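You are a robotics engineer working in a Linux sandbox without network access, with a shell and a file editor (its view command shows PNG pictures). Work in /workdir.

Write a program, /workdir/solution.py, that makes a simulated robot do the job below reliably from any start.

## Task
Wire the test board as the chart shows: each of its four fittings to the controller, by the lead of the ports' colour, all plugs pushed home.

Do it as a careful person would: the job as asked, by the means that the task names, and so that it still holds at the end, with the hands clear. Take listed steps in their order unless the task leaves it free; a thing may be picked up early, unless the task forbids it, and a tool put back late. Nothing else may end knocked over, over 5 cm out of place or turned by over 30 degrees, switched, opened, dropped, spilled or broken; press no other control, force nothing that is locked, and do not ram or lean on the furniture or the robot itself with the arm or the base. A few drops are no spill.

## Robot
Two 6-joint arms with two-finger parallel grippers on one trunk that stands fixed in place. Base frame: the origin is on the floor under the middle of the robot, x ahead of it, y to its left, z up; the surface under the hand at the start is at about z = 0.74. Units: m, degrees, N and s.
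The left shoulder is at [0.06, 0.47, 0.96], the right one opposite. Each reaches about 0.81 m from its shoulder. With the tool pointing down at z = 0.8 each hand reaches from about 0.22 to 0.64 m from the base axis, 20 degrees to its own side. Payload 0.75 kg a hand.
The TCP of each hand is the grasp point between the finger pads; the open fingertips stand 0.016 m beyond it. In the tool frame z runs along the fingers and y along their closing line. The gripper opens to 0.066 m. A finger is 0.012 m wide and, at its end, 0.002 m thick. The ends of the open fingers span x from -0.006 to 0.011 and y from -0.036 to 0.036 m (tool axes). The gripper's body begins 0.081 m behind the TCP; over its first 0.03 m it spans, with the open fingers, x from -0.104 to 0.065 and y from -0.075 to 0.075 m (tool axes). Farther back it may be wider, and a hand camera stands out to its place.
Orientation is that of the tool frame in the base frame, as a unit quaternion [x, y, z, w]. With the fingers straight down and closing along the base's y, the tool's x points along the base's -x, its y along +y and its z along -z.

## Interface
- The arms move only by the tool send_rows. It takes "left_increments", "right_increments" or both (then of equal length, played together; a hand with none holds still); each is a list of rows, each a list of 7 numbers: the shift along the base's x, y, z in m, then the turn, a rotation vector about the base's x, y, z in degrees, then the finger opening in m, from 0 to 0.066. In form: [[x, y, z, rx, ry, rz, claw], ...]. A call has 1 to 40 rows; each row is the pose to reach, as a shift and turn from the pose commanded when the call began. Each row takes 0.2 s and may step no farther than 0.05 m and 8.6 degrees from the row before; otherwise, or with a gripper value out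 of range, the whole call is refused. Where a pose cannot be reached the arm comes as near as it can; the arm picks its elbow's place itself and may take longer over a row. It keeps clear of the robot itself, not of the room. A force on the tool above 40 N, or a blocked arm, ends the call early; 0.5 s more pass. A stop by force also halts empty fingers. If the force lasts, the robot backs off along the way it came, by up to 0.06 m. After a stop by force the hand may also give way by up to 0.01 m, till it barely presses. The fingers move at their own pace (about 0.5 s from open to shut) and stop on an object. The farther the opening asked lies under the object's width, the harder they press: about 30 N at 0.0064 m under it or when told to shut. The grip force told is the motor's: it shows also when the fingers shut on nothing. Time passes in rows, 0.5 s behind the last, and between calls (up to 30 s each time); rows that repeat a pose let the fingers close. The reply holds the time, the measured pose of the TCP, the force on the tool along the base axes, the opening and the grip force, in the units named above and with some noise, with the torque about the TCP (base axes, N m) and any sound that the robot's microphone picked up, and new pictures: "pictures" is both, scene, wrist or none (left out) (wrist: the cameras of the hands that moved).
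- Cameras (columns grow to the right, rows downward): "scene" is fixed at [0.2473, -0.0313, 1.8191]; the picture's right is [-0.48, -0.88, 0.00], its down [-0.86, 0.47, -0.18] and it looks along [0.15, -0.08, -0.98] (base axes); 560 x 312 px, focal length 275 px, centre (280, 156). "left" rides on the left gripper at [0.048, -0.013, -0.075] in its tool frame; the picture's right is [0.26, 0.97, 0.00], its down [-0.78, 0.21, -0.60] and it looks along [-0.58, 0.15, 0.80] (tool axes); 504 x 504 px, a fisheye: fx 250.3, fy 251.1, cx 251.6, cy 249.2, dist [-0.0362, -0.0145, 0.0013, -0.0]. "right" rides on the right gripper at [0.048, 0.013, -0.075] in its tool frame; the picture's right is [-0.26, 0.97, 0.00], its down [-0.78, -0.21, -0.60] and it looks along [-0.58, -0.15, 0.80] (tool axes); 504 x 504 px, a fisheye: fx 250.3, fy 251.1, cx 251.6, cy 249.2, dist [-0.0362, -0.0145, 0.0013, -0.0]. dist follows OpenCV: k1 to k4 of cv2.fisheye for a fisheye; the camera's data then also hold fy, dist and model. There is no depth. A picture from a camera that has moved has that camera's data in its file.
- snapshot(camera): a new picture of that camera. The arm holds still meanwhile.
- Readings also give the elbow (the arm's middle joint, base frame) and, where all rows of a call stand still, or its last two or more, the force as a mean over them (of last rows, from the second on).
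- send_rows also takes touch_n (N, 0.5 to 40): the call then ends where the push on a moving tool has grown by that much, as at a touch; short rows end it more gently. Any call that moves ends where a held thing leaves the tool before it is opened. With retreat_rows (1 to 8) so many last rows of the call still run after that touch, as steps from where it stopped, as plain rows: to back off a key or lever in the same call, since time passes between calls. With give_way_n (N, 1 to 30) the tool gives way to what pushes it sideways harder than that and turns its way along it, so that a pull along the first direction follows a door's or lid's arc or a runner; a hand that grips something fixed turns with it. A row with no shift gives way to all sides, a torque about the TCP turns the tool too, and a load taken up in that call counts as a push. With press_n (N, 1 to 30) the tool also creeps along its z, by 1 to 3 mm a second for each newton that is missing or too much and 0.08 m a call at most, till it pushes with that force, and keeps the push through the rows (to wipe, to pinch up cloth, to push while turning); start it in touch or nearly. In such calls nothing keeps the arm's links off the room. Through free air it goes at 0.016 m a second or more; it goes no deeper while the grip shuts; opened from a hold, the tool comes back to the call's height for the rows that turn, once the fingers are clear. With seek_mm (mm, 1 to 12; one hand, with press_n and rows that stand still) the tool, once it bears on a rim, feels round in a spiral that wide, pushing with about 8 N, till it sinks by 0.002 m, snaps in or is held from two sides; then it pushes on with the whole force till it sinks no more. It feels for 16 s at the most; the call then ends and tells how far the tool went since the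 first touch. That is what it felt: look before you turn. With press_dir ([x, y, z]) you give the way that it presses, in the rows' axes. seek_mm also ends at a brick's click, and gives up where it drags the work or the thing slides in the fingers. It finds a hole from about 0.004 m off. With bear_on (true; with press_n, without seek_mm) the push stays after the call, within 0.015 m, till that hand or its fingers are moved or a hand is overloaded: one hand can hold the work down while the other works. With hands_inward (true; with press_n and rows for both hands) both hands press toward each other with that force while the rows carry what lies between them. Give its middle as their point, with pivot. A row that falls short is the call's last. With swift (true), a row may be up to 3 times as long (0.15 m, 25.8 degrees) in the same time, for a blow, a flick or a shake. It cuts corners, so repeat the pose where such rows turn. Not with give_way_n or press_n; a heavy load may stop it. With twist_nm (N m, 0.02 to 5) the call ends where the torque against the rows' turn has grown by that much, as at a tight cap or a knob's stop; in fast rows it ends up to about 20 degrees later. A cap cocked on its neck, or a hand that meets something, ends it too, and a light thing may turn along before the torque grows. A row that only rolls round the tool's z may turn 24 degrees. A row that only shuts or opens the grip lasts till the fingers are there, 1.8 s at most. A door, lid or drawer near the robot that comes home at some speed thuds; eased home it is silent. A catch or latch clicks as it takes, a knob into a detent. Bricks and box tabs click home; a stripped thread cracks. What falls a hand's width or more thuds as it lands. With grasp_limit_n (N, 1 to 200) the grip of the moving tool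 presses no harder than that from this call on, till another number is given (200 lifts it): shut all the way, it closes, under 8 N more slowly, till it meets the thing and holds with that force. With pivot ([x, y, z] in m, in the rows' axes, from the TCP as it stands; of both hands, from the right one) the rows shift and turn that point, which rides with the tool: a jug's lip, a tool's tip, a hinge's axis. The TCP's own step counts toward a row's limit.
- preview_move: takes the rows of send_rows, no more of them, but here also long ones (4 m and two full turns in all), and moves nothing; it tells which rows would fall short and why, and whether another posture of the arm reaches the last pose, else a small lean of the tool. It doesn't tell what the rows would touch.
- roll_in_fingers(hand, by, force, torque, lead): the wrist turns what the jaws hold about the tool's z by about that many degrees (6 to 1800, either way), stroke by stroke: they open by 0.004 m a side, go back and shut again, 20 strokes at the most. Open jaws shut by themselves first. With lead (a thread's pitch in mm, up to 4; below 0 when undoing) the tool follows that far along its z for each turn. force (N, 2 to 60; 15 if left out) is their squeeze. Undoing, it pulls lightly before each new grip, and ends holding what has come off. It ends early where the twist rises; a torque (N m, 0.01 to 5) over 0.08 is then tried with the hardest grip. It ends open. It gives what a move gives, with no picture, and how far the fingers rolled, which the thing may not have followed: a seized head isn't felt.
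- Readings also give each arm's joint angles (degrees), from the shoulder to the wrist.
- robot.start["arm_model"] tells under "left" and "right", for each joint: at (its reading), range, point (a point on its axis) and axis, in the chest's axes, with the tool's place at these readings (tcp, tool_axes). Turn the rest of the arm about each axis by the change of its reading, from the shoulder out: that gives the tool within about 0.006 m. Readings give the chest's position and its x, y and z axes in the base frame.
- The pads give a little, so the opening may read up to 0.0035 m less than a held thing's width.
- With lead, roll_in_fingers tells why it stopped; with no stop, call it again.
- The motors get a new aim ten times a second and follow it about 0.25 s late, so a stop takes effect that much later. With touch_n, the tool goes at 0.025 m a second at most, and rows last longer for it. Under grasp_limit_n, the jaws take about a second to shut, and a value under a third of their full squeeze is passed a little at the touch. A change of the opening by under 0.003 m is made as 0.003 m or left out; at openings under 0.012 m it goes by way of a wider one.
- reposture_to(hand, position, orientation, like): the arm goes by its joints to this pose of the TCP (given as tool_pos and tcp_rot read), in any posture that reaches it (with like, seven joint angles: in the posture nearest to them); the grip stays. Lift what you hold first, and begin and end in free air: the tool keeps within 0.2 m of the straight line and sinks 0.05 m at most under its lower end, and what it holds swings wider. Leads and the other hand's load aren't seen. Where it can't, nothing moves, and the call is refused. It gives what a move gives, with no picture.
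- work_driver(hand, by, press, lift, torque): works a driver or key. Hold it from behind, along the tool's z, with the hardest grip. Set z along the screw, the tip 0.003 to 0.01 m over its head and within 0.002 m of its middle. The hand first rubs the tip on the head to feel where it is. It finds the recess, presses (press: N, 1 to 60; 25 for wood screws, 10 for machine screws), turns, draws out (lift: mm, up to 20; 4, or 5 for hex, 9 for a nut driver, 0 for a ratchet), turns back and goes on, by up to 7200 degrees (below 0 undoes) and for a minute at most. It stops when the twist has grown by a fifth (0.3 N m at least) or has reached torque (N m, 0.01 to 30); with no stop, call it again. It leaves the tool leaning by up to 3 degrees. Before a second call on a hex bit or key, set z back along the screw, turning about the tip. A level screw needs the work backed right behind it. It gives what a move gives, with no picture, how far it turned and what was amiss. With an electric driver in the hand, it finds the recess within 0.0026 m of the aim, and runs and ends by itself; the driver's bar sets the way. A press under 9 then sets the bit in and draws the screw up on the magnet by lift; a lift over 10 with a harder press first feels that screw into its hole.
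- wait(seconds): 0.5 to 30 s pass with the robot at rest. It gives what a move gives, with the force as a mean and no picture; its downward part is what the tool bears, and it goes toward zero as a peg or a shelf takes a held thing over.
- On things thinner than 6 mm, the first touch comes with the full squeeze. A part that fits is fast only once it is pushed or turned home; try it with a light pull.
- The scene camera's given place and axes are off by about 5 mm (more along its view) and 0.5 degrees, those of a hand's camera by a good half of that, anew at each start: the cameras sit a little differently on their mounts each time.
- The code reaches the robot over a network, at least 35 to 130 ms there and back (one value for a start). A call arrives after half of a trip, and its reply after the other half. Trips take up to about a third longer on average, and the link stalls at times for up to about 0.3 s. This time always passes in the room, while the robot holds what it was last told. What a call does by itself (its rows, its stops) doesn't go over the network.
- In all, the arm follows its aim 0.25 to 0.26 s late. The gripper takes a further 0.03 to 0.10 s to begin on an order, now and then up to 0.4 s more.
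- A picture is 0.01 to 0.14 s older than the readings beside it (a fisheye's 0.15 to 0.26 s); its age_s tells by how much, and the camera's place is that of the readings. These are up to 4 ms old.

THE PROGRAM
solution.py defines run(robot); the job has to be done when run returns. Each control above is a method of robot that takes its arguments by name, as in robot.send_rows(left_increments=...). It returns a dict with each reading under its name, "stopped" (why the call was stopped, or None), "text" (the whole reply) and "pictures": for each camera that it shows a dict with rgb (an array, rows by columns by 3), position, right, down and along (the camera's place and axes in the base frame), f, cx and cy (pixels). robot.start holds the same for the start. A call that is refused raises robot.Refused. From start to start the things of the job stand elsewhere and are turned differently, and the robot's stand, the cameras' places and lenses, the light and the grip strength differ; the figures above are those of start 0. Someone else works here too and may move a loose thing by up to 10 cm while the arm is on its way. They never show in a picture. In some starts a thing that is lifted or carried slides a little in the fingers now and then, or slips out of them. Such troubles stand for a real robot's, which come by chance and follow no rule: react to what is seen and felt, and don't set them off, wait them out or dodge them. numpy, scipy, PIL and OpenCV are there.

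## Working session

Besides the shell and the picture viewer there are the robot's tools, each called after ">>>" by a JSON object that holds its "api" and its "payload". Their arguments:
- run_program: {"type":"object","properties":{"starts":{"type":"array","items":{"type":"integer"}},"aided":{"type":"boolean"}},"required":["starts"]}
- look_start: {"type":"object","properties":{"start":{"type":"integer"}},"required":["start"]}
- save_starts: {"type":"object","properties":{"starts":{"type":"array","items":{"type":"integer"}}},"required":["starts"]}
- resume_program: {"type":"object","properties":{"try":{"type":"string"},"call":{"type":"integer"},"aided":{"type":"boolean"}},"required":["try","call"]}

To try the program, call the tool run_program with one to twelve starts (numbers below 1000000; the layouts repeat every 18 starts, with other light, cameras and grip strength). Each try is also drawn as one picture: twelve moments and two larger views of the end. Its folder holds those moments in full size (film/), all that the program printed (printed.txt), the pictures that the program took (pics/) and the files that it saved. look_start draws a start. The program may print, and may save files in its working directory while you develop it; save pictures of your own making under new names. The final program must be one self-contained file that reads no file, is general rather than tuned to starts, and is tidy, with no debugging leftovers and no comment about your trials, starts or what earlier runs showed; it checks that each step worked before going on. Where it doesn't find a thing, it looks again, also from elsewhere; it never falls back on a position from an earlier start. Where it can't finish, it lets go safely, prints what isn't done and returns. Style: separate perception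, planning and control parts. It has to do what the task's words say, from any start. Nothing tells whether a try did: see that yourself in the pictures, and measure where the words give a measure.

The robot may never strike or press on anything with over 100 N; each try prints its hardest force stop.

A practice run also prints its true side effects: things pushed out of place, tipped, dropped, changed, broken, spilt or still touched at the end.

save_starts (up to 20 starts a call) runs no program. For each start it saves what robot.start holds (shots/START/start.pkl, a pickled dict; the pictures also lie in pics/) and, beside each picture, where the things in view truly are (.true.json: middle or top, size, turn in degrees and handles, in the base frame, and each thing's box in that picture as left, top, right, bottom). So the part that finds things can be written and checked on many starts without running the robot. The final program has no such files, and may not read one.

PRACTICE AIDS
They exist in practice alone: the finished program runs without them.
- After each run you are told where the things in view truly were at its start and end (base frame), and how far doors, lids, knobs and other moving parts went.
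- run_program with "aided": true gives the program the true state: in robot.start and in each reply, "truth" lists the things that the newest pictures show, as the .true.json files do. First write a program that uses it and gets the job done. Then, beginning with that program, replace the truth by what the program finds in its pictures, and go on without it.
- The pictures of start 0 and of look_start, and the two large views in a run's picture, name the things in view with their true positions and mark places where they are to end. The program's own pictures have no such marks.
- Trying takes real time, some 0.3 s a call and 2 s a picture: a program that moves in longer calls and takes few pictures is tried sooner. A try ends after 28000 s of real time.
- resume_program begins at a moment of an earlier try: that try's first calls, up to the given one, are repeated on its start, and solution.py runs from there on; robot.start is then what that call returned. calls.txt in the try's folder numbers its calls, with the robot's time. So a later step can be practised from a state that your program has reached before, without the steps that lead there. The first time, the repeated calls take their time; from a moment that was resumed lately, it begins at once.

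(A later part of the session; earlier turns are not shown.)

View /workdir/tmp/a.png

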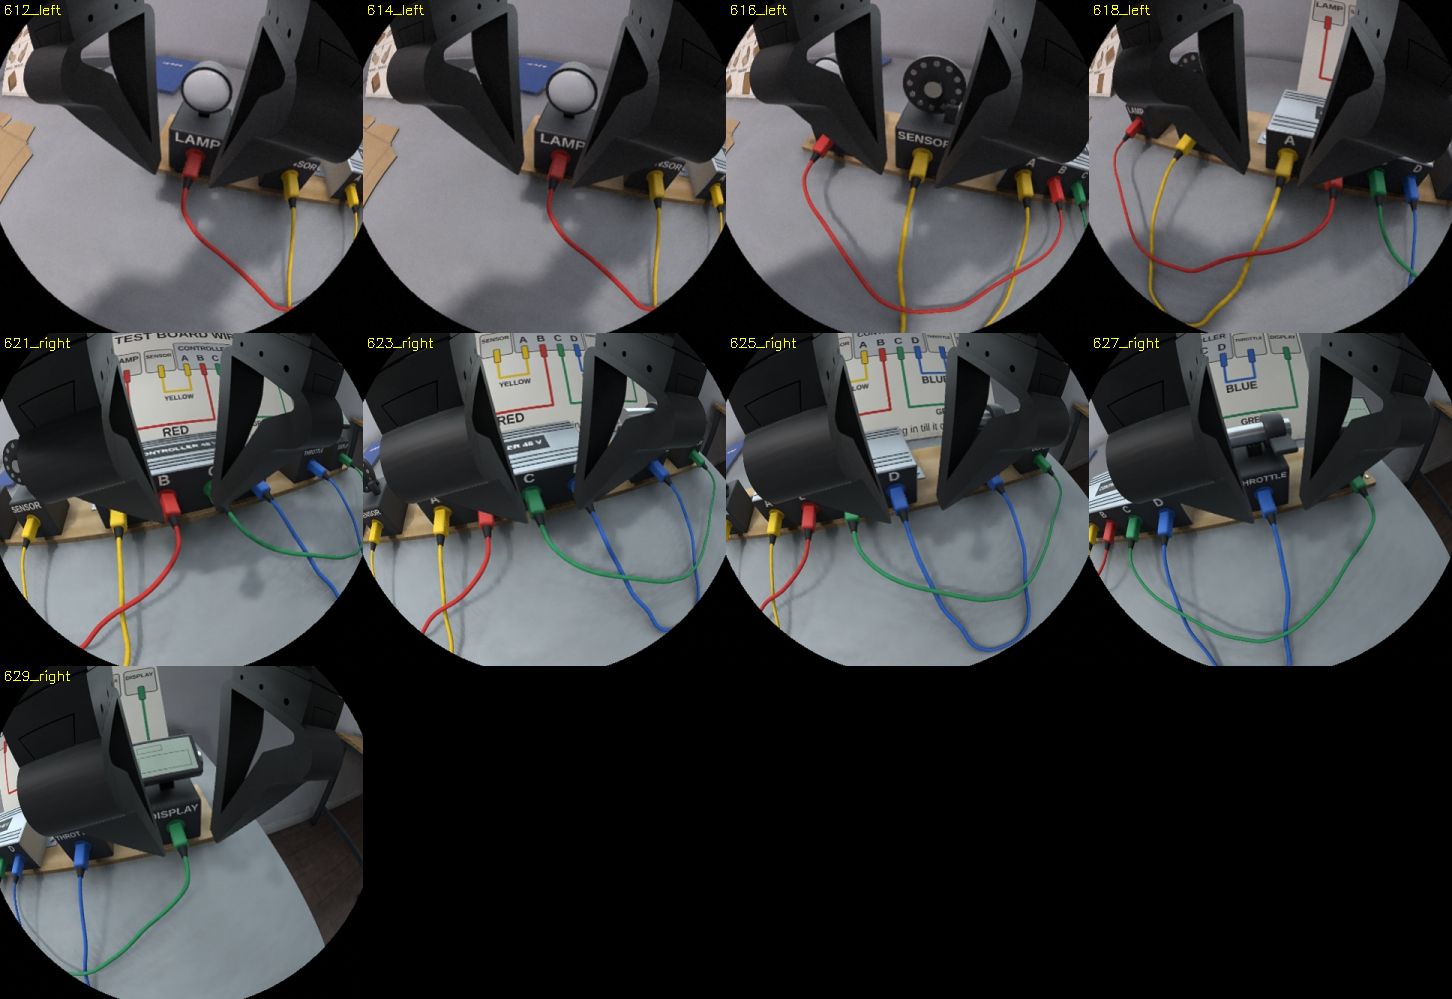

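>>> {"api": "run_program", "payload": {"starts": [552,553,554,555,556,557,558,559,560,561,562,563]}}

```text
start 552: the program ran to its end; ended at 529 s after 373 calls; force stops 0; side effects: none; picture: runs/051_start552/film.png
truly, at the start (base frame, m): red lead middle [0.269, -0.033, 0.743]; red plug middle [0.352, 0.051, 0.747], turned -59.0 degrees; red plug middle [0.383, 0.0, 0.747], turned -59.0 degrees; yellow lead middle [0.282, 0.26, 0.743]; yellow plug middle [0.393, 0.219, 0.747], turned -125.0 degrees; yellow plug middle [0.359, 0.169, 0.747], turned -125.0 degrees; blue lead middle [0.337, -0.303, 0.743]; blue plug middle [0.453, -0.276, 0.747], turned -63.0 degrees; blue plug middle [0.426, -0.223, 0.747], turned -63.0 degrees; green lead middle [0.323, -0.109, 0.743]; green plug middle [0.435, -0.148, 0.747], turned -95.0 degrees; green plug middle [0.439, -0.088, 0.747], turned -95.0 degrees; wiring chart middle [0.751, 0.04, 0.873], turned -100.0 degrees
truly, at the end (base frame, m): red lead middle [0.391, 0.122, 0.764]; red plug middle [0.479, 0.26, 0.779], turned -90.0 degrees; red plug middle [0.479, -0.015, 0.779], turned -90.0 degrees; yellow lead middle [0.368, 0.093, 0.759]; yellow plug middle [0.479, 0.15, 0.779], turned -90.0 degrees; yellow plug middle [0.479, 0.035, 0.779], turned -90.0 degrees; blue lead middle [0.368, -0.173, 0.76]; blue plug middle [0.479, -0.23, 0.779], turned -90.0 degrees; blue plug middle [0.479, -0.115, 0.779], turned -90.0 degrees; green lead middle [0.392, -0.201, 0.766]; green plug middle [0.479, -0.34, 0.779], turned -90.0 degrees; green plug middle [0.479, -0.065, 0.78], turned -90.0 degrees; brown box lid flap middle [0.375, 0.533, 0.741], turned to 0.0 degrees (shut 90.0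, open 0.0); brown box right lid wing middle [0.264, 0.631, 0.741], turned to 0.0 degrees (shut 90.0, open 0.0); brown box lid middle [0.375, 0.635, 0.741], turned to 0.0 degrees (shut 90.0, open 0.0); brown box left lid wing middle [0.486, 0.631, 0.741], turned to 0.0 degrees (shut 90.0, open 0.0)
truly, parts that move: brown box lid flap turns from 90 (shut) to 0 (open) degrees: 0 at the start, 0 to 0 on the way, 0 at the end; brown box lid turns from 90 (shut) to 0 (open) degrees: 0 at the start, 0 to 0 on the way, 0 at the end; brown box right lid wing turns from 90 (shut) to 0 (open) degrees: 0 at the start, 0 to 0 on the way, 0 at the end; brown box left lid wing turns from 90 (shut) to 0 (open) degrees: 0 at the start, 0 to 0 on the way, 0 at the end

start 553: the program ran to its end; ended at 516 s after 376 calls; force stops 0; side effects: none; picture: runs/051_start553/film.png
truly, at the start (base frame, m): red lead middle [0.266, 0.092, 0.743]; red plug middle [0.384, 0.083, 0.747], turned -109.0 degrees; red plug middle [0.364, 0.026, 0.747], turned -109.0 degrees; yellow lead middle [0.258, 0.28, 0.743]; yellow plug middle [0.371, 0.242, 0.747], turned -123.0 degrees; yellow plug middle [0.338, 0.192, 0.747], turned -123.0 degrees; blue lead middle [0.345, -0.31, 0.743]; blue plug middle [0.463, -0.325, 0.747], turned -83.0 degrees; blue plug middle [0.455, -0.265, 0.747], turned -83.0 degrees; green lead middle [0.322, -0.004, 0.743]; green plug middle [0.425, -0.057, 0.747], turned -107.0 degrees; green plug middle [0.443, 0.0, 0.747], turned -107.0 degrees; wiring chart middle [0.764, 0.041, 0.873], turned -83.0 degrees
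truly, at the end (base frame, m): red lead middle [0.391, 0.172, 0.763]; red plug middle [0.479, 0.31, 0.778], turned -90.0 degrees; red plug middle [0.479, 0.035, 0.779], turned -90.0 degrees; yellow lead middle [0.368, 0.144, 0.758]; yellow plug middle [0.479, 0.2, 0.778], turned -90.0 degrees; yellow plug middle [0.479, 0.085, 0.779], turned -90.0 degrees; blue lead middle [0.368, -0.123, 0.76]; blue plug middle [0.479, -0.18, 0.779], turned -90.0 degrees; blue plug middle [0.479, -0.065, 0.779], turned -90.0 degrees; green lead middle [0.392, -0.154, 0.765]; green plug middle [0.479, -0.29, 0.779], turned -90.0 degrees; green plug middle [0.479, -0.015, 0.779], turned -90.0 degrees; brown box lid flap middle [0.375, 0.583, 0.741], turned to 0.0 degrees (shut 90.0, open 0.0); brown box right lid wing middle [0.264, 0.681, 0.741], turned to 0.0 degrees (shut 90.0, open 0.0); brown box lid middle [0.375, 0.685, 0.741], turned to 0.0 degrees (shut 90.0, open 0.0); brown box left lid wing middle [0.486, 0.681, 0.741], turned to 0.0 degrees (shut 90.0, open 0.0)
truly, parts that move: brown box lid flap turns from 90 (shut) to 0 (open) degrees: 0 at the start, 0 to 0 on the way, 0 at the end; brown box lid turns from 90 (shut) to 0 (open) degrees: 0 at the start, 0 to 0 on the way, 0 at the end; brown box right lid wing turns from 90 (shut) to 0 (open) degrees: 0 at the start, 0 to 0 on the way, 0 at the end; brown box left lid wing turns from 90 (shut) to 0 (open) degrees: 0 at the start, 0 to 0 on the way, 0 at the end; brown box right back ear turns from 90 (shut) to 0 (open) degrees: 0 at the start, 0 to 0 on the way, 0 at the end

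start 554: the program ran to its end; ended at 574 s after 399 calls; force stops 0; side effects: none; picture: runs/051_start554/film.png
truly, at the start (base frame, m): red lead middle [0.317, 0.062, 0.743]; red plug middle [0.436, 0.054, 0.747], turned -109.0 degrees; red plug middle [0.417, -0.003, 0.747], turned -109.0 degrees; yellow lead middle [0.331, 0.159, 0.743]; yellow plug middle [0.446, 0.189, 0.747], turned -90.0 degrees; yellow plug middle [0.446, 0.129, 0.747], turned -90.0 degrees; blue lead middle [0.345, -0.238, 0.743]; blue plug middle [0.463, -0.249, 0.747], turned -81.0 degrees; blue plug middle [0.453, -0.19, 0.747], turned -81.0 degrees; green lead middle [0.344, -0.138, 0.743]; green plug middle [0.461, -0.154, 0.747], turned -83.0 degrees; green plug middle [0.454, -0.094, 0.747], turned -83.0 degrees
truly, at the end (base frame, m): red lead middle [0.391, 0.173, 0.765]; red plug middle [0.479, 0.31, 0.779], turned -89.0 degrees; red plug middle [0.479, 0.035, 0.779], turned -90.0 degrees; yellow lead middle [0.368, 0.144, 0.757]; yellow plug middle [0.479, 0.2, 0.778], turned -90.0 degrees; yellow plug middle [0.479, 0.085, 0.778], turned -90.0 degrees; blue lead middle [0.368, -0.124, 0.76]; blue plug middle [0.479, -0.18, 0.779], turned -89.0 degrees; blue plug middle [0.479, -0.065, 0.779], turned -90.0 degrees; green lead middle [0.392, -0.151, 0.765]; green plug middle [0.479, -0.29, 0.779], turned -90.0 degrees; green plug middle [0.479, -0.015, 0.779], turned -90.0 degrees; brown box lid flap middle [0.375, 0.583, 0.741], turned to 0.0 degrees (shut 90.0, open 0.0); brown box lid middle [0.375, 0.684, 0.741], turned to 0.0 degrees (shut 90.0, open 0.0); brown box left lid wing middle [0.486, 0.681, 0.741], turned to 0.0 degrees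 (shut 90.0, open 0.0)
truly, parts that move: brown box lid flap turns from 90 (shut) to 0 (open) degrees: 0 at the start, 0 to 0 on the way, 0 at the end; brown box lid turns from 90 (shut) to 0 (open) degrees: 0 at the start, 0 to 0 on the way, 0 at the end; brown box right lid wing turns from 90 (shut) to 0 (open) degrees: 0 at the start, 0 to 0 on the way, 0 at the end; brown box left lid wing turns from 90 (shut) to 0 (open) degrees: 0 at the start, 0 to 0 on the way, 0 at the end; brown box right back ear turns from 90 (shut) to 0 (open) degrees: 0 at the start, 0 to 0 on the way, 0 at the end

start 555: the program ran to its end; ended at 555 s after 400 calls; force stops 0; side effects: none; picture: runs/051_start555/film.png
truly, at the start (base frame, m): red lead middle [0.372, 0.054, 0.743]; red plug middle [0.456, 0.138, 0.747], turned -65.0 degrees; red plug middle [0.485, 0.084, 0.747], turned -55.0 degrees; yellow lead middle [0.261, 0.185, 0.743]; yellow plug middle [0.356, 0.256, 0.747], turned -68.0 degrees; yellow plug middle [0.379, 0.201, 0.747], turned -68.0 degrees; blue lead middle [0.347, -0.057, 0.744]; blue plug middle [0.424, -0.149, 0.747], turned -123.0 degrees; blue plug middle [0.458, -0.098, 0.747], turned -125.0 degrees; green lead middle [0.294, 0.032, 0.745]; green plug middle [0.409, -0.02, 0.747], turned -99.0 degrees; green plug middle [0.404, 0.06, 0.747], turned -102.0 degrees
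truly, at the end (base frame, m): red lead middle [0.442, 0.223, 0.764]; red plug middle [0.529, 0.36, 0.778], turned -90.0 degrees; red plug middle [0.529, 0.085, 0.779], turned -90.0 degrees; yellow lead middle [0.418, 0.194, 0.76]; yellow plug middle [0.529, 0.25, 0.779], turned -90.0 degrees; yellow plug middle [0.529, 0.135, 0.779], turned -91.0 degrees; blue lead middle [0.418, -0.071, 0.759]; blue plug middle [0.529, -0.13, 0.779], turned -90.0 degrees; blue plug middle [0.529, -0.015, 0.779], turned -90.0 degrees; green lead middle [0.441, -0.102, 0.767]; green plug middle [0.529, -0.24, 0.779], turned -90.0 degrees; green plug middle [0.529, 0.035, 0.779], turned -89.0 degrees; brown box lid flap middle [0.425, 0.633, 0.741], turned to 0.0 degrees (shut 90.0, open 0.0); brown box lid middle [0.425, 0.734, 0.741], turned to 0.0 degrees (shut 90.0, open 0.0)
truly, parts that move: brown box lid flap turns from 90 (shut) to 0 (open) degrees: 0 at the start, 0 to 0 on the way, 0 at the end; brown box right lid wing turns from 90 (shut) to 0 (open) degrees: 0 at the start, 0 to 0 on the way, 0 at the end; brown box lid turns from 90 (shut) to 0 (open) degrees: 0 at the start, 0 to 0 on the way, 0 at the end; brown box left lid wing turns from 90 (shut) to 0 (open) degrees: 0 at the start, 0 to 0 on the way, 0 at the end

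start 556: the program ran to its end; ended at 637 s after 435 calls; force stops 0; side effects: none; picture: runs/051_start556/film.png
truly, at the start (base frame, m): red lead middle [0.336, 0.248, 0.744]; red plug middle [0.451, 0.228, 0.747], turned -112.0 degrees; red plug middle [0.429, 0.172, 0.747], turned -116.0 degrees; yellow lead middle [0.315, 0.339, 0.744]; yellow plug middle [0.4, 0.423, 0.747], turned -58.0 degrees; yellow plug middle [0.428, 0.371, 0.747], turned -62.0 degrees; blue lead middle [0.329, -0.098, 0.743]; blue plug middle [0.409, -0.186, 0.747], turned -123.0 degrees; blue plug middle [0.442, -0.136, 0.747], turned -123.0 degrees; green lead middle [0.33, 0.036, 0.743]; green plug middle [0.448, 0.031, 0.747], turned -78.0 degrees; green plug middle [0.436, 0.09, 0.747], turned -78.0 degrees; wiring chart middle [0.722, 0.183, 0.873], turned -87.0 degrees; brown box lid flap middle [0.375, 0.683, 0.741], turned to 0.0 degrees (shut 90.0, open 0.0)
truly, at the end (base frame, m): red lead middle [0.392, 0.274, 0.764]; red plug middle [0.479, 0.41, 0.779], turned -89.0 degrees; red plug middle [0.479, 0.135, 0.779], turned -90.0 degrees; yellow lead middle [0.368, 0.245, 0.759]; yellow plug middle [0.479, 0.3, 0.779], turned -90.0 degrees; yellow plug middle [0.479, 0.185, 0.779], turned -90.0 degrees; blue lead middle [0.368, -0.022, 0.759]; blue plug middle [0.479, -0.08, 0.779], turned -90.0 degrees; blue plug middle [0.479, 0.035, 0.779], turned -90.0 degrees; green lead middle [0.392, -0.051, 0.765]; green plug middle [0.479, -0.19, 0.779], turned -91.0 degrees; green plug middle [0.479, 0.085, 0.779], turned -90.0 degrees; brown box lid flap middle [0.375, 0.683, 0.741], turned to 0.0 degrees (shut 90.0, open 0.0); brown box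 right lid wing middle [0.264, 0.781, 0.741], turned to 0.0 degrees (shut 90.0, open 0.0); brown box lid middle [0.375, 0.785, 0.741], turned to 0.0 degrees (shut 90.0, open 0.0)
truly, parts that move: brown box lid flap turns from 90 (shut) to 0 (open) degrees: 0 at the start, 0 to 0 on the way, 0 at the end; brown box right lid wing turns from 90 (shut) to 0 (open) degrees: 0 at the start, 0 to 0 on the way, 0 at the end; brown box lid turns from 90 (shut) to 0 (open) degrees: 0 at the start, 0 to 0 on the way, 0 at the end; brown box left lid wing turns from 90 (shut) to 0 (open) degrees: 0 at the start, 0 to 0 on the way, 0 at the end

start 557: the program ran to its end; ended at 516 s after 368 calls; force stops 0; side effects: none; picture: runs/051_start557/film.png
truly, at the start (base frame, m): red lead middle [0.344, 0.115, 0.743]; red plug middle [0.46, 0.139, 0.747], turned -93.0 degrees; red plug middle [0.457, 0.079, 0.747], turned -93.0 degrees; yellow lead middle [0.362, 0.28, 0.743]; yellow plug middle [0.481, 0.275, 0.747], turned -107.0 degrees; yellow plug middle [0.464, 0.218, 0.747], turned -107.0 degrees; blue lead middle [0.324, -0.141, 0.743]; blue plug middle [0.412, -0.221, 0.747], turned -118.0 degrees; blue plug middle [0.44, -0.168, 0.747], turned -118.0 degrees; green lead middle [0.373, -0.007, 0.743]; green plug middle [0.479, -0.06, 0.747], turned -102.0 degrees; green plug middle [0.492, -0.001, 0.747], turned -102.0 degrees
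truly, at the end (base frame, m): red lead middle [0.441, 0.224, 0.766]; red plug middle [0.529, 0.36, 0.779], turned -89.0 degrees; red plug middle [0.529, 0.085, 0.779], turned -90.0 degrees; yellow lead middle [0.418, 0.191, 0.758]; yellow plug middle [0.529, 0.25, 0.778], turned -89.0 degrees; yellow plug middle [0.529, 0.135, 0.779], turned -90.0 degrees; blue lead middle [0.418, -0.073, 0.76]; blue plug middle [0.529, -0.13, 0.779], turned -90.0 degrees; blue plug middle [0.529, -0.015, 0.779], turned -90.0 degrees; green lead middle [0.442, -0.102, 0.764]; green plug middle [0.529, -0.24, 0.778], turned -90.0 degrees; green plug middle [0.529, 0.035, 0.779], turned -90.0 degrees; brown box lid flap middle [0.425, 0.633, 0.741], turned to 0.0 degrees (shut 90.0, open 0.0); brown box lid middle [0.425, 0.735, 0.741], turned to 0.0 degrees (shut 90.0, open 0.0)
truly, parts that move: brown box lid flap turns from 90 (shut) to 0 (open) degrees: 0 at the start, 0 to 0 on the way, 0 at the end; brown box right lid wing turns from 90 (shut) to 0 (open) degrees: 0 at the start, 0 to 0 on the way, 0 at the end; brown box lid turns from 90 (shut) to 0 (open) degrees: 0 at the start, 0 to 0 on the way, 0 at the end; brown box left lid wing turns from 90 (shut) to 0 (open) degrees: 0 at the start, 0 to 0 on the way, 0 at the end

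start 558: the program ran to its end; ended at 462 s after 345 calls; force stops 0; side effects: none; picture: runs/051_start558/film.png
truly, at the start (base frame, m): red lead middle [0.363, 0.045, 0.743]; red plug middle [0.473, 0.09, 0.747], turned -82.0 degrees; red plug middle [0.481, 0.031, 0.747], turned -82.0 degrees; yellow lead middle [0.379, 0.177, 0.743]; yellow plug middle [0.497, 0.188, 0.747], turned -99.0 degrees; yellow plug middle [0.487, 0.129, 0.747], turned -99.0 degrees; blue lead middle [0.349, -0.213, 0.743]; blue plug middle [0.451, -0.273, 0.747], turned -106.0 degrees; blue plug middle [0.468, -0.215, 0.747], turned -106.0 degrees; green lead middle [0.324, -0.087, 0.743]; green plug middle [0.417, -0.161, 0.747], turned -114.0 degrees; green plug middle [0.441, -0.106, 0.747], turned -114.0 degrees
truly, at the end (base frame, m): red lead middle [0.441, 0.122, 0.765]; red plug middle [0.529, 0.26, 0.779], turned -90.0 degrees; red plug middle [0.529, -0.015, 0.779], turned -90.0 degrees; yellow lead middle [0.418, 0.093, 0.759]; yellow plug middle [0.529, 0.15, 0.779], turned -90.0 degrees; yellow plug middle [0.529, 0.035, 0.779], turned -90.0 degrees; blue lead middle [0.418, -0.173, 0.76]; blue plug middle [0.529, -0.23, 0.779], turned -90.0 degrees; blue plug middle [0.529, -0.115, 0.779], turned -90.0 degrees; green lead middle [0.442, -0.201, 0.765]; green plug middle [0.529, -0.34, 0.779], turned -90.0 degrees; green plug middle [0.529, -0.065, 0.779], turned -90.0 degrees; brown box lid flap middle [0.425, 0.533, 0.741], turned to 0.0 degrees (shut 90.0, open 0.0); brown box right lid wing middle [0.314, 0.631, 0.741], turned to 0.0 degrees (shut 90.0, open 0.0); brown box lid middle [0.425, 0.635, 0.741], turned to 0.0 degrees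 (shut 90.0, open 0.0); brown box right back ear middle [0.304, 0.741, 0.741], turned to 0.0 degrees (shut 90.0, open 0.0)
truly, parts that move: brown box lid flap turns from 90 (shut) to 0 (open) degrees: 0 at the start, 0 to 0 on the way, 0 at the end; brown box right lid wing turns from 90 (shut) to 0 (open) degrees: 0 at the start, 0 to 0 on the way, 0 at the end; brown box lid turns from 90 (shut) to 0 (open) degrees: 0 at the start, 0 to 0 on the way, 0 at the end; brown box left lid wing turns from 90 (shut) to 0 (open) degrees: 0 at the start, 0 to 0 on the way, 0 at the end; brown box right back ear turns from 90 (shut) to 0 (open) degrees: 0 at the start, 0 to 0 on the way, 0 at the end

start 559: the program ran to its end; ended at 587 s after 410 calls; force stops 0; side effects: none; picture: runs/051_start559/film.png
truly, at the start (base frame, m): red lead middle [0.36, 0.094, 0.743]; red plug middle [0.472, 0.132, 0.747], turned -86.0 degrees; red plug middle [0.476, 0.072, 0.747], turned -86.0 degrees; yellow lead middle [0.352, 0.202, 0.743]; yellow plug middle [0.442, 0.279, 0.747], turned -64.0 degrees; yellow plug middle [0.468, 0.225, 0.747], turned -64.0 degrees; blue lead middle [0.387, -0.114, 0.743]; blue plug middle [0.496, -0.16, 0.747], turned -98.0 degrees; blue plug middle [0.505, -0.101, 0.747], turned -98.0 degrees; green lead middle [0.297, -0.018, 0.743]; green plug middle [0.416, -0.019, 0.747], turned -76.0 degrees; green plug middle [0.402, 0.039, 0.747], turned -76.0 degrees
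truly, at the end (base frame, m): red lead middle [0.441, 0.222, 0.765]; red plug middle [0.529, 0.36, 0.779], turned -90.0 degrees; red plug middle [0.529, 0.085, 0.779], turned -90.0 degrees; yellow lead middle [0.418, 0.192, 0.758]; yellow plug middle [0.529, 0.25, 0.779], turned -90.0 degrees; yellow plug middle [0.529, 0.135, 0.778], turned -90.0 degrees; blue lead middle [0.418, -0.072, 0.76]; blue plug middle [0.529, -0.13, 0.779], turned -90.0 degrees; blue plug middle [0.529, -0.015, 0.779], turned -90.0 degrees; green lead middle [0.442, -0.101, 0.766]; green plug middle [0.529, -0.24, 0.78], turned -90.0 degrees; green plug middle [0.529, 0.035, 0.779], turned -90.0 degrees; brown box lid flap middle [0.425, 0.633, 0.741], turned to 0.0 degrees (shut 90.0, open 0.0); brown box right lid wing middle [0.314, 0.731, 0.741], turned to 0.0 degrees (shut 90.0, open 0.0); brown box lid middle [0.425, 0.735, 0.741], turned to 0.0 degrees (shut 90.0, open 0.0)
truly, parts that move: brown box lid flap turns from 90 (shut) to 0 (open) degrees: 0 at the start, 0 to 0 on the way, 0 at the end; brown box right lid wing turns from 90 (shut) to 0 (open) degrees: 0 at the start, 0 to 0 on the way, 0 at the end; brown box lid turns from 90 (shut) to 0 (open) degrees: 0 at the start, 0 to 0 on the way, 0 at the end; brown box left lid wing turns from 90 (shut) to 0 (open) degrees: 0 at the start, 0 to 0 on the way, 0 at the end

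start 560: the program ran to its end; ended at 667 s after 463 calls; force stops 0; side effects: none; picture: runs/051_start560/film.png
truly, at the start (base frame, m): red lead middle [0.334, 0.115, 0.743]; red plug middle [0.449, 0.086, 0.747], turned -119.0 degrees; red plug middle [0.421, 0.033, 0.747], turned -119.0 degrees; yellow lead middle [0.389, 0.281, 0.743]; yellow plug middle [0.502, 0.243, 0.747], turned -123.0 degrees; yellow plug middle [0.469, 0.193, 0.747], turned -123.0 degrees; blue lead middle [0.395, -0.283, 0.743]; blue plug middle [0.511, -0.307, 0.747], turned -87.0 degrees; blue plug middle [0.508, -0.248, 0.747], turned -87.0 degrees; green lead middle [0.381, -0.07, 0.743]; green plug middle [0.499, -0.086, 0.747], turned -83.0 degrees; green plug middle [0.492, -0.027, 0.747], turned -83.0 degrees
truly, at the end (base frame, m): red lead middle [0.441, 0.122, 0.763]; red plug middle [0.529, 0.26, 0.779], turned -90.0 degrees; red plug middle [0.529, -0.015, 0.778], turned -91.0 degrees; yellow lead middle [0.418, 0.093, 0.759]; yellow plug middle [0.529, 0.15, 0.779], turned -90.0 degrees; yellow plug middle [0.529, 0.035, 0.779], turned -90.0 degrees; blue lead middle [0.431, -0.173, 0.761]; blue plug middle [0.529, -0.115, 0.779], turned -90.0 degrees; blue plug middle [0.529, -0.23, 0.779], turned -90.0 degrees; green lead middle [0.442, -0.199, 0.767]; green plug middle [0.529, -0.34, 0.779], turned -90.0 degrees; green plug middle [0.529, -0.065, 0.779], turned -90.0 degrees; brown box lid flap middle [0.425, 0.533, 0.741], turned to 0.0 degrees (shut 90.0, open 0.0); brown box right lid wing middle [0.314, 0.631, 0.741], turned to 0.0 degrees (shut 90.0, open 0.0); brown box lid middle [0.425, 0.634, 0.741], turned to 0.0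 degrees (shut 90.0, open 0.0); brown box left lid wing middle [0.536, 0.631, 0.741], turned to 0.0 degrees (shut 90.0, open 0.0)
truly, parts that move: brown box lid flap turns from 90 (shut) to 0 (open) degrees: 0 at the start, 0 to 0 on the way, 0 at the end; brown box right lid wing turns from 90 (shut) to 0 (open) degrees: 0 at the start, 0 to 0 on the way, 0 at the end; brown box lid turns from 90 (shut) to 0 (open) degrees: 0 at the start, 0 to 0 on the way, 0 at the end; brown box left lid wing turns from 90 (shut) to 0 (open) degrees: 0 at the start, 0 to 0 on the way, 0 at the end; brown box right back ear turns from 90 (shut) to 0 (open) degrees: 0 at the start, 0 to 0 on the way, 0 at the end

start 561: the program ran to its end; ended at 643 s after 461 calls; force stops 0; side effects: none; picture: runs/051_start561/film.png
truly, at the start (base frame, m): red lead middle [0.324, 0.167, 0.743]; red plug middle [0.442, 0.167, 0.747], turned -105.0 degrees; red plug middle [0.427, 0.109, 0.747], turned -105.0 degrees; yellow lead middle [0.323, 0.35, 0.743]; yellow plug middle [0.442, 0.358, 0.747], turned -101.0 degrees; yellow plug middle [0.43, 0.299, 0.747], turned -101.0 degrees; blue lead middle [0.303, -0.155, 0.743]; blue plug middle [0.41, -0.205, 0.747], turned -100.0 degrees; blue plug middle [0.421, -0.146, 0.747], turned -100.0 degrees; green lead middle [0.34, -0.064, 0.743]; green plug middle [0.457, -0.048, 0.747], turned -68.0 degrees; green plug middle [0.434, 0.007, 0.747], turned -68.0 degrees
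truly, at the end (base frame, m): red lead middle [0.391, 0.273, 0.763]; red plug middle [0.479, 0.41, 0.779], turned -89.0 degrees; red plug middle [0.479, 0.136, 0.778], turned -91.0 degrees; yellow lead middle [0.369, 0.246, 0.756]; yellow plug middle [0.479, 0.3, 0.779], turned -90.0 degrees; yellow plug middle [0.479, 0.185, 0.778], turned -90.0 degrees; blue lead middle [0.368, -0.021, 0.759]; blue plug middle [0.479, -0.08, 0.779], turned -90.0 degrees; blue plug middle [0.479, 0.035, 0.779], turned -90.0 degrees; green lead middle [0.392, -0.052, 0.766]; green plug middle [0.479, -0.19, 0.779], turned -91.0 degrees; green plug middle [0.479, 0.085, 0.779], turned -90.0 degrees; brown box lid flap middle [0.375, 0.683, 0.741], turned to 0.0 degrees (shut 90.0, open 0.0); brown box right lid wing middle [0.264, 0.781, 0.741], turned to 0.0 degrees (shut 90.0, open 0.0); brown box lid middle [0.375, 0.785, 0.741], turned to 0.0 degrees (shut 90.0, open 0.0)
truly, parts that move: brown box lid flap turns from 90 (shut) to 0 (open) degrees: 0 at the start, 0 to 0 on the way, 0 at the end; brown box right lid wing turns from 90 (shut) to 0 (open) degrees: 0 at the start, 0 to 0 on the way, 0 at the end; brown box lid turns from 90 (shut) to 0 (open) degrees: 0 at the start, 0 to 0 on the way, 0 at the end; brown box left lid wing turns from 90 (shut) to 0 (open) degrees: 0 at the start, 0 to 0 on the way, 0 at the end

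start 562: the program ran to its end; ended at 609 s after 420 calls; force stops 0; side effects: none; picture: runs/051_start562/film.png
truly, at the start (base frame, m): red lead middle [0.343, 0.084, 0.743]; red plug middle [0.433, 0.161, 0.747], turned -64.0 degrees; red plug middle [0.46, 0.108, 0.747], turned -64.0 degrees; yellow lead middle [0.283, 0.256, 0.743]; yellow plug middle [0.4, 0.273, 0.747], turned -96.0 degrees; yellow plug middle [0.394, 0.214, 0.747], turned -96.0 degrees; blue lead middle [0.319, -0.255, 0.743]; blue plug middle [0.431, -0.215, 0.747], turned -56.0 degrees; blue plug middle [0.397, -0.165, 0.747], turned -56.0 degrees; green lead middle [0.343, -0.062, 0.743]; green plug middle [0.454, -0.021, 0.747], turned -55.0 degrees; green plug middle [0.419, 0.029, 0.747], turned -55.0 degrees
truly, at the end (base frame, m): red lead middle [0.391, 0.172, 0.764]; red plug middle [0.479, 0.31, 0.779], turned -90.0 degrees; red plug middle [0.479, 0.035, 0.779], turned -90.0 degrees; yellow lead middle [0.368, 0.143, 0.759]; yellow plug middle [0.479, 0.2, 0.778], turned -90.0 degrees; yellow plug middle [0.479, 0.085, 0.779], turned -90.0 degrees; blue lead middle [0.368, -0.121, 0.759]; blue plug middle [0.479, -0.18, 0.779], turned -90.0 degrees; blue plug middle [0.479, -0.065, 0.779], turned -90.0 degrees; green lead middle [0.392, -0.152, 0.766]; green plug middle [0.479, -0.29, 0.779], turned -90.0 degrees; green plug middle [0.479, -0.015, 0.779], turned -90.0 degrees; brown box lid flap middle [0.375, 0.583, 0.741], turned to 0.0 degrees (shut 90.0, open 0.0); brown box lid middle [0.375, 0.685, 0.741], turned to 0.0 degrees (shut 90.0, open 0.0); brown box left lid wing middle [0.486, 0.681, 0.741], turned to 0.0 degrees (shut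 90.0, open 0.0)
truly, parts that move: brown box lid flap turns from 90 (shut) to 0 (open) degrees: 0 at the start, 0 to 0 on the way, 0 at the end; brown box lid turns from 90 (shut) to 0 (open) degrees: 0 at the start, 0 to 0 on the way, 0 at the end; brown box right lid wing turns from 90 (shut) to 0 (open) degrees: 0 at the start, 0 to 0 on the way, 0 at the end; brown box left lid wing turns from 90 (shut) to 0 (open) degrees: 0 at the start, 0 to 0 on the way, 0 at the end

start 563: the program ran to its end; ended at 490 s after 352 calls; force stops 0; side effects: none; picture: runs/051_start563/film.png
truly, at the start (base frame, m): red lead middle [0.321, -0.08, 0.743]; red plug middle [0.433, -0.04, 0.747], turned -85.0 degrees; red plug middle [0.438, -0.1, 0.747], turned -85.0 degrees; yellow lead middle [0.337, 0.141, 0.743]; yellow plug middle [0.452, 0.111, 0.747], turned -119.0 degrees; yellow plug middle [0.423, 0.059, 0.747], turned -119.0 degrees; blue lead middle [0.331, -0.313, 0.743]; blue plug middle [0.439, -0.364, 0.747], turned -101.0 degrees; blue plug middle [0.45, -0.305, 0.747], turned -101.0 degrees; green lead middle [0.322, -0.229, 0.743]; green plug middle [0.44, -0.237, 0.747], turned -79.0 degrees; green plug middle [0.429, -0.178, 0.747], turned -79.0 degrees; wiring chart middle [0.729, -0.142, 0.873], turned -92.0 degrees
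truly, at the end (base frame, m): red lead middle [0.391, 0.073, 0.766]; red plug middle [0.479, 0.21, 0.779], turned -90.0 degrees; red plug middle [0.479, -0.065, 0.779], turned -90.0 degrees; yellow lead middle [0.368, 0.042, 0.758]; yellow plug middle [0.479, 0.1, 0.779], turned -90.0 degrees; yellow plug middle [0.479, -0.015, 0.779], turned -90.0 degrees; blue lead middle [0.368, -0.223, 0.76]; blue plug middle [0.479, -0.28, 0.779], turned -90.0 degrees; blue plug middle [0.479, -0.165, 0.779], turned -90.0 degrees; green lead middle [0.392, -0.251, 0.765]; green plug middle [0.479, -0.39, 0.779], turned -90.0 degrees; green plug middle [0.479, -0.115, 0.779], turned -90.0 degrees; brown box lid flap middle [0.375, 0.483, 0.741], turned to 0.0 degrees (shut 90.0, open 0.0); brown box right lid wing middle [0.264, 0.581, 0.741], turned to 0.0 degrees (shut 90.0, open 0.0); brown box lid middle [0.375, 0.584, 0.741], turned to 0.0 degrees (shut 90.0, open 0.0); brown box left lid wing middle [0.486, 0.581, 0.741], turned to 0.0 degrees (shut 90.0, open 0.0)
truly, parts that move: brown box lid flap turns from 90 (shut) to 0 (open) degrees: 0 at the start, 0 to 0 on the way, 0 at the end; brown box lid turns from 90 (shut) to 0 (open) degrees: 0 at the start, 0 to 0 on the way, 0 at the end; brown box right lid wing turns from 90 (shut) to 0 (open) degrees: 0 at the start, 0 to 0 on the way, 0 at the end; brown box left lid wing turns from 90 (shut) to 0 (open) degrees: 0 at the start, 0 to 0 on the way, 0 at the end
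```

```bash
cd /workdir && sed -n 1,12p runs/050_start548/calls.txt | cut -c1-260; echo ...; for s in 540 541 542 543 544 545 546 547 548 549 550 551; do echo "== $s"; grep -o -i "stopped[^;]*\|left the tool\|leaves\|thud\|click\|slid[a-z]*\|refus[a-z]*" runs/050_start$s/calls.txt | cut -c1-60 | sort | uniq -c; done
```

```text
1 2.6 s send_rows
2 5.2 s send_rows
3 5.4 s snapshot
4 7.4 s send_rows
5 7.6 s snapshot
6 10.0 s send_rows
7 10.1 s snapshot
8 12.5 s send_rows
9 12.6 s snapshot
10 14.7 s send_rows
11 14.8 s snapshot
12 19.1 s send_rows
...
== 540
== 541
== 542
== 543
== 544
== 545
== 546
== 547
== 548
== 549
== 550
== 551
```

```bash
cd /workdir && for s in 552 553 554 555 556 557 558 559 560 561 562 563; do echo -n "$s:$(wc -c < runs/051_start$s/printed.txt) "; done; echo; ls runs/050_start542/pics | head -12; cat runs/050_start542/pics/$(ls runs/050_start542/pics | grep json | sed -n 8p); echo; ls runs/050_start542/pics/*.png | wc -l; ls dev; cat dev/mont.py; grep -n "^class \|^def \|    def " solution.py | sed -n 1,220p
```

```text
552:0 553:0 554:0 555:0 556:0 557:0 558:0 559:0 560:0 561:0 562:0 563:0 
000_left.json
000_left.png
000_right.json
000_right.png
000_scene.json
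000_scene.png
004_left.json
004_left.png
006_left.json
006_left.png
008_left.json
008_left.png
{"position": [0.2772, -0.0293, 0.9459], "right": [-0.0694, 0.992, -0.1054], "down": [0.4887, 0.1259, 0.8634], "along": [0.8697, 0.0085, -0.4935], "f": 250.3, "cx": 251.6, "cy": 249.2, "fy": 251.1, "dist": [-0.0362, -0.0145, 0.0013, -0.0], "model": "fisheye", "age_s": 0.259}
128
base0.py
base1.py
base2.py
c.py
d1.py
d2.py
e1.py
e2.py
f1.py
fresh.py
h1.py
h2.py
h3.py
h4.py
h5.py
h6.py
h7.py
ie.py
ih.py
inject.py
inject2.py
ir.py
ir2.py
iv.py
iw.py
ix.py
kin0.py
l1.py
lib.py
m.py
m1.py
mkresume.py
mm.py
mont.py
ov.py
p.py
p1.py
p2.py
p3.py
q.py
q1.py
r1.py
r2.py
r3.py
r4.py
r5.py
r6.py
r7.py
s.py
t1.py
t2.py
t3.py
t4.py
t5.py
t6.py
t7.py
t8.py
u1.py
u2.py
u3.py
u4.py
u5.py
u6.py
u7.py
u8.py
v1.py
v2.py
v3.py
v4.py
vis0.py
w1.py
w2.py
w3.py
w4.py
w5.py
w6.py
x_push.py
x_stiff.py
import cv2,numpy as np,sys
def mont(files,out,cols=4,crop=None,scale=1,flip=True,labels=None):
    ims=[]
    for k,f in enumerate(files):
        im=cv2.imread(f) if isinstance(f,str) else f
        if flip and im.shape[0]==im.shape[1]==504: im=im[::-1,::-1]
        if crop: im=im[crop[1]:crop[3],crop[0]:crop[2]]
        im=cv2.resize(im,None,fx=scale,fy=scale,interpolation=cv2.INTER_CUBIC if scale>1 else cv2.INTER_AREA)
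        lab=labels[k] if labels else (f.split('/')[-1][:-4] if isinstance(f,str) else '')
        cv2.putText(im,lab,(3,14),0,0.45,(0,255,255),1)
        ims.append(im)
    h=max(i.shape[0] for i in ims); w=max(i.shape[1] for i in ims)
    ims=[cv2.copyMakeBorder(i,0,h-i.shape[0],0,w-i.shape[1],0) for i in ims]
    while len(ims)%cols: ims.append(np.zeros_like(ims[0]))
    cv2.imwrite(out,np.vstack([np.hstack(ims[i:i+cols]) for i in range(0,len(ims),cols)]))
43:def unit(v):
48:def turn(vector):
59:def turn_of(matrix):
64:def frame(heading, pitch=0.0, roll=0.0):
69:def heading_of(direction):
73:def wrap(angle):
77:def turn_between(one, other):
82:def orthonormal(matrix):
87:def length_of(line):
91:def crossings(one, other):
94:    def cross(u, v):
104:class Pose:
107:    def __init__(self, p, R):
110:    def __matmul__(self, other):
113:    def inverse(self):
116:    def place(self, points):
119:    def shifted(self, shift):
123:class Kinematics:
126:    def __init__(self, start, side):
136:    def forward(self, joints):
147:    def inverse(self, goal, joints):
167:def white_balanced(rgb):
174:class View:
177:    def __init__(self, picture, pose):
193:    def _mask(self, colour):
199:    def tint(self, points):
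204:    def pure_tint(self, colour):
208:    def other_colours(self, colour):
211:    def _stretch(self, angle):
214:    def project(self, points):
220:    def rays(self, pixels):
229:    def at_height(self, pixels, z):
234:    def pixel_size(self, points):
237:    def shows(self, points):
242:    def sample(image, pixels):
245:    def edges(self, colour, inner, outer, reach):
266:def jacobian(function, x, steps):
272:def robust_fit(misfit, start, spread, scales=(3, 1.5, 0.7, 0.5)):
292:def fit_ring(view, colour, centre, heading, spread=0.02, rim=CIRCLE):
303:        def misfit(x):
312:def find_rings(view, heading):
349:def body_clearance(eye, rays, plug):
364:def body_outline(eye, plug, count=80):
389:def gripped_outline(closing, eye, plug):
397:def fit_plug(views, colour, pose_of, start, spread, reaches, outline=body_outline):
407:        def misfit(guess):
417:def lying_pose(x):
421:def tail_score(view, colour, plug, shifts=np.zeros(3)):
424:    def sample(image, points):
435:def filling(view, mask, plug, shifts):
441:def likeness(view, colour, mask, plug, shifts):
447:def plug_cores(view, mask, allowed):
462:def find_plugs(view, colour, allowed):
492:def nudged(plug, x):
497:def track_plug(views, colour, expected, spread, outline=body_outline):
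503:def track_propped(views, colour, rough):
511:def track_held(view, colour, expected, closing):
521:def plug_standout(view, colour, seat):
541:def cheapest_way(costs, first, last):
556:def trace_lead(view, colour, ends):
573:def first_on_top(view, colours, cords):
582:def trace_cord(view, colour, plug):
598:def clutter(view, colour, hold, own, reach):
609:def cord_over(view, colour, plug):
619:class ArmModel:
625:    def __init__(self, start, side):
633:    def tool(self, joints):
636:    def camera(self, joints, error):
639:    def joints_for(self, tool):
649:class Port:
652:    def __init__(self, colour, centre):
660:class Board:
663:    def __init__(self, models):
670:    def complete(self):
674:    def axis(self):
678:    def gap(self, points):
682:    def seat(self, port, standoff=-PIN_LENGTH, roll=0.0):
686:    def open_table(self, eye, colour, places):
695:    def record(self, side, joints, view):
702:    def _cameras(self, errors):
705:    def _seen_rings(self):
710:    def gather_ports(self):
727:    def refine(self):
737:        def centres(x):
741:        def misfit(x):
767:class Grip:
770:    def __init__(self, pitch, roll=0.0, swing=0.0):
773:    def tool(self, plug):
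777:    def held(self):
782:def posture_cost(model, board, tool):
796:def best_grips(model, board, plug, pitches):
814:def best_roll(model, board, port, held):
827:def plan_transfer(models, board, plug, port):
840:def best_spot(model, board, held, spots):
851:def plan_relay(models, board, plug, spots):
864:def plan_draw(model, board, holds):
887:def cord_course(ends):
900:def crowding(points, course, width=0.016):
906:def twist(board, plug, other, port, other_port):
913:def cramped(board, hold):
918:class Lead:
921:    def __init__(self, board, loose, taken, free):
931:    def of(cls, board, loose, colour):
936:    def port_for(self, plug):
941:    def spans(self, port=None):
946:    def jostle(self, hold):
950:    def cover(self, plug):
959:    def hindrance(self, plug, port):
973:class Tangle:
980:    def __init__(self, cords, counts, strands):
985:    def of(cls, leads, cords, first_on_top):
996:    def moved(self, plug, pose):
1005:    def plugged(self, plug):
1014:    def cost(self):
1021:    def eased_by(self, plug, spot):
1025:    def spot_cost(self, plug, spot):
1037:def rank_transfers(leads, tangles):
1040:    def options(states, knots):
1048:    def least(states, knots):
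1055:def resting(board, spot, partners):
1061:def rate_spots(board, leads, plug, port, coming=None, least=0.0):
1095:class Move:
1098:    def __init__(self, plug, port, cost, side, grip, spots=None):
1102:def next_move(models, board, leads, tangles, may_relay):
1108:    def relay(plug, port, coming=None, knot=None):
1116:    def cover(plug, states):
1119:    def frees(move, states):
1157:def within_reach(model, tool):
1167:def viewpoint(model, board, place):
1176:def overview(model, points):
1185:class Setback(Exception):
1189:class Arm:
1195:    def __init__(self, robot, side):
1204:    def _read(self, reply):
1216:    def tool(self):
1219:    def _call(self, control, **arguments):
1225:    def _command(self, last, path=(), holds=1):
1238:    def _target(self, goal):
1244:    def move(self, goal, step=0.03, touching=False):
1265:    def settle(self, goal, tolerance, **options):
1275:    def lift(self, height):
1281:    def reposture(self, goal):
1291:    def lean(self, goal, point, axis, force):
1300:    def relax(self):
1305:    def fingers(self, opening):
1309:    def look(self):
1334:class Job:
1337:    def __init__(self, robot):
1353:    def station(arm, x, y, z, heading, pitch):
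1357:    def rise(arm):
1367:    def park(self, arm):
1373:    def use(self, side):
1382:    def look(self, arm):
1387:    def look_at(self, side, place):
1398:    def leads(self):
1401:    def missing(self, colour):
1405:    def forget(self, colour):
1410:    def note_plugs(self, view):
1424:    def survey(self):
1444:    def follow_hints(self):
1453:    def search(self):
1462:    def tangle(self, colours, leads):
1477:    def study_cords(self, leads):
1494:    def standout(self, port):
1512:    def hover(self, arm, colour, plug, grip):
1533:    def shut(arm, colour, widths):
1538:    def pick(self, arm, view, colour, plug, grip):
1564:    def draw_out(self, arm, view, colour, plug, leads):
1567:        def hindrance(hold, own, opening):
1592:    def measure_lying(arm, colour, expected, earlier=None):
1603:    def measure_held(arm, view, colour, held):
1614:    def push_home(self, arm, hole, held, roll):
1618:        def offset():
1621:        def lean(depth, force):
1644:    def insert(self, arm, port, held):
1666:    def lay_down(self, arm, colour, held, spots):
1678:    def let_go(self, arm, colour):
1688:    def bring(self, arm, move):
1706:    def carry_out(self, move):
1729:    def press_again(self, port, standout):
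1751:    def inspect(self):
1764:    def may_relay(self, colour, plug):
1769:    def transfer(self):
1786:    def step(self):
1799:    def wire(self):
1815:    def report(self, trouble):
1827:def run(robot):
```

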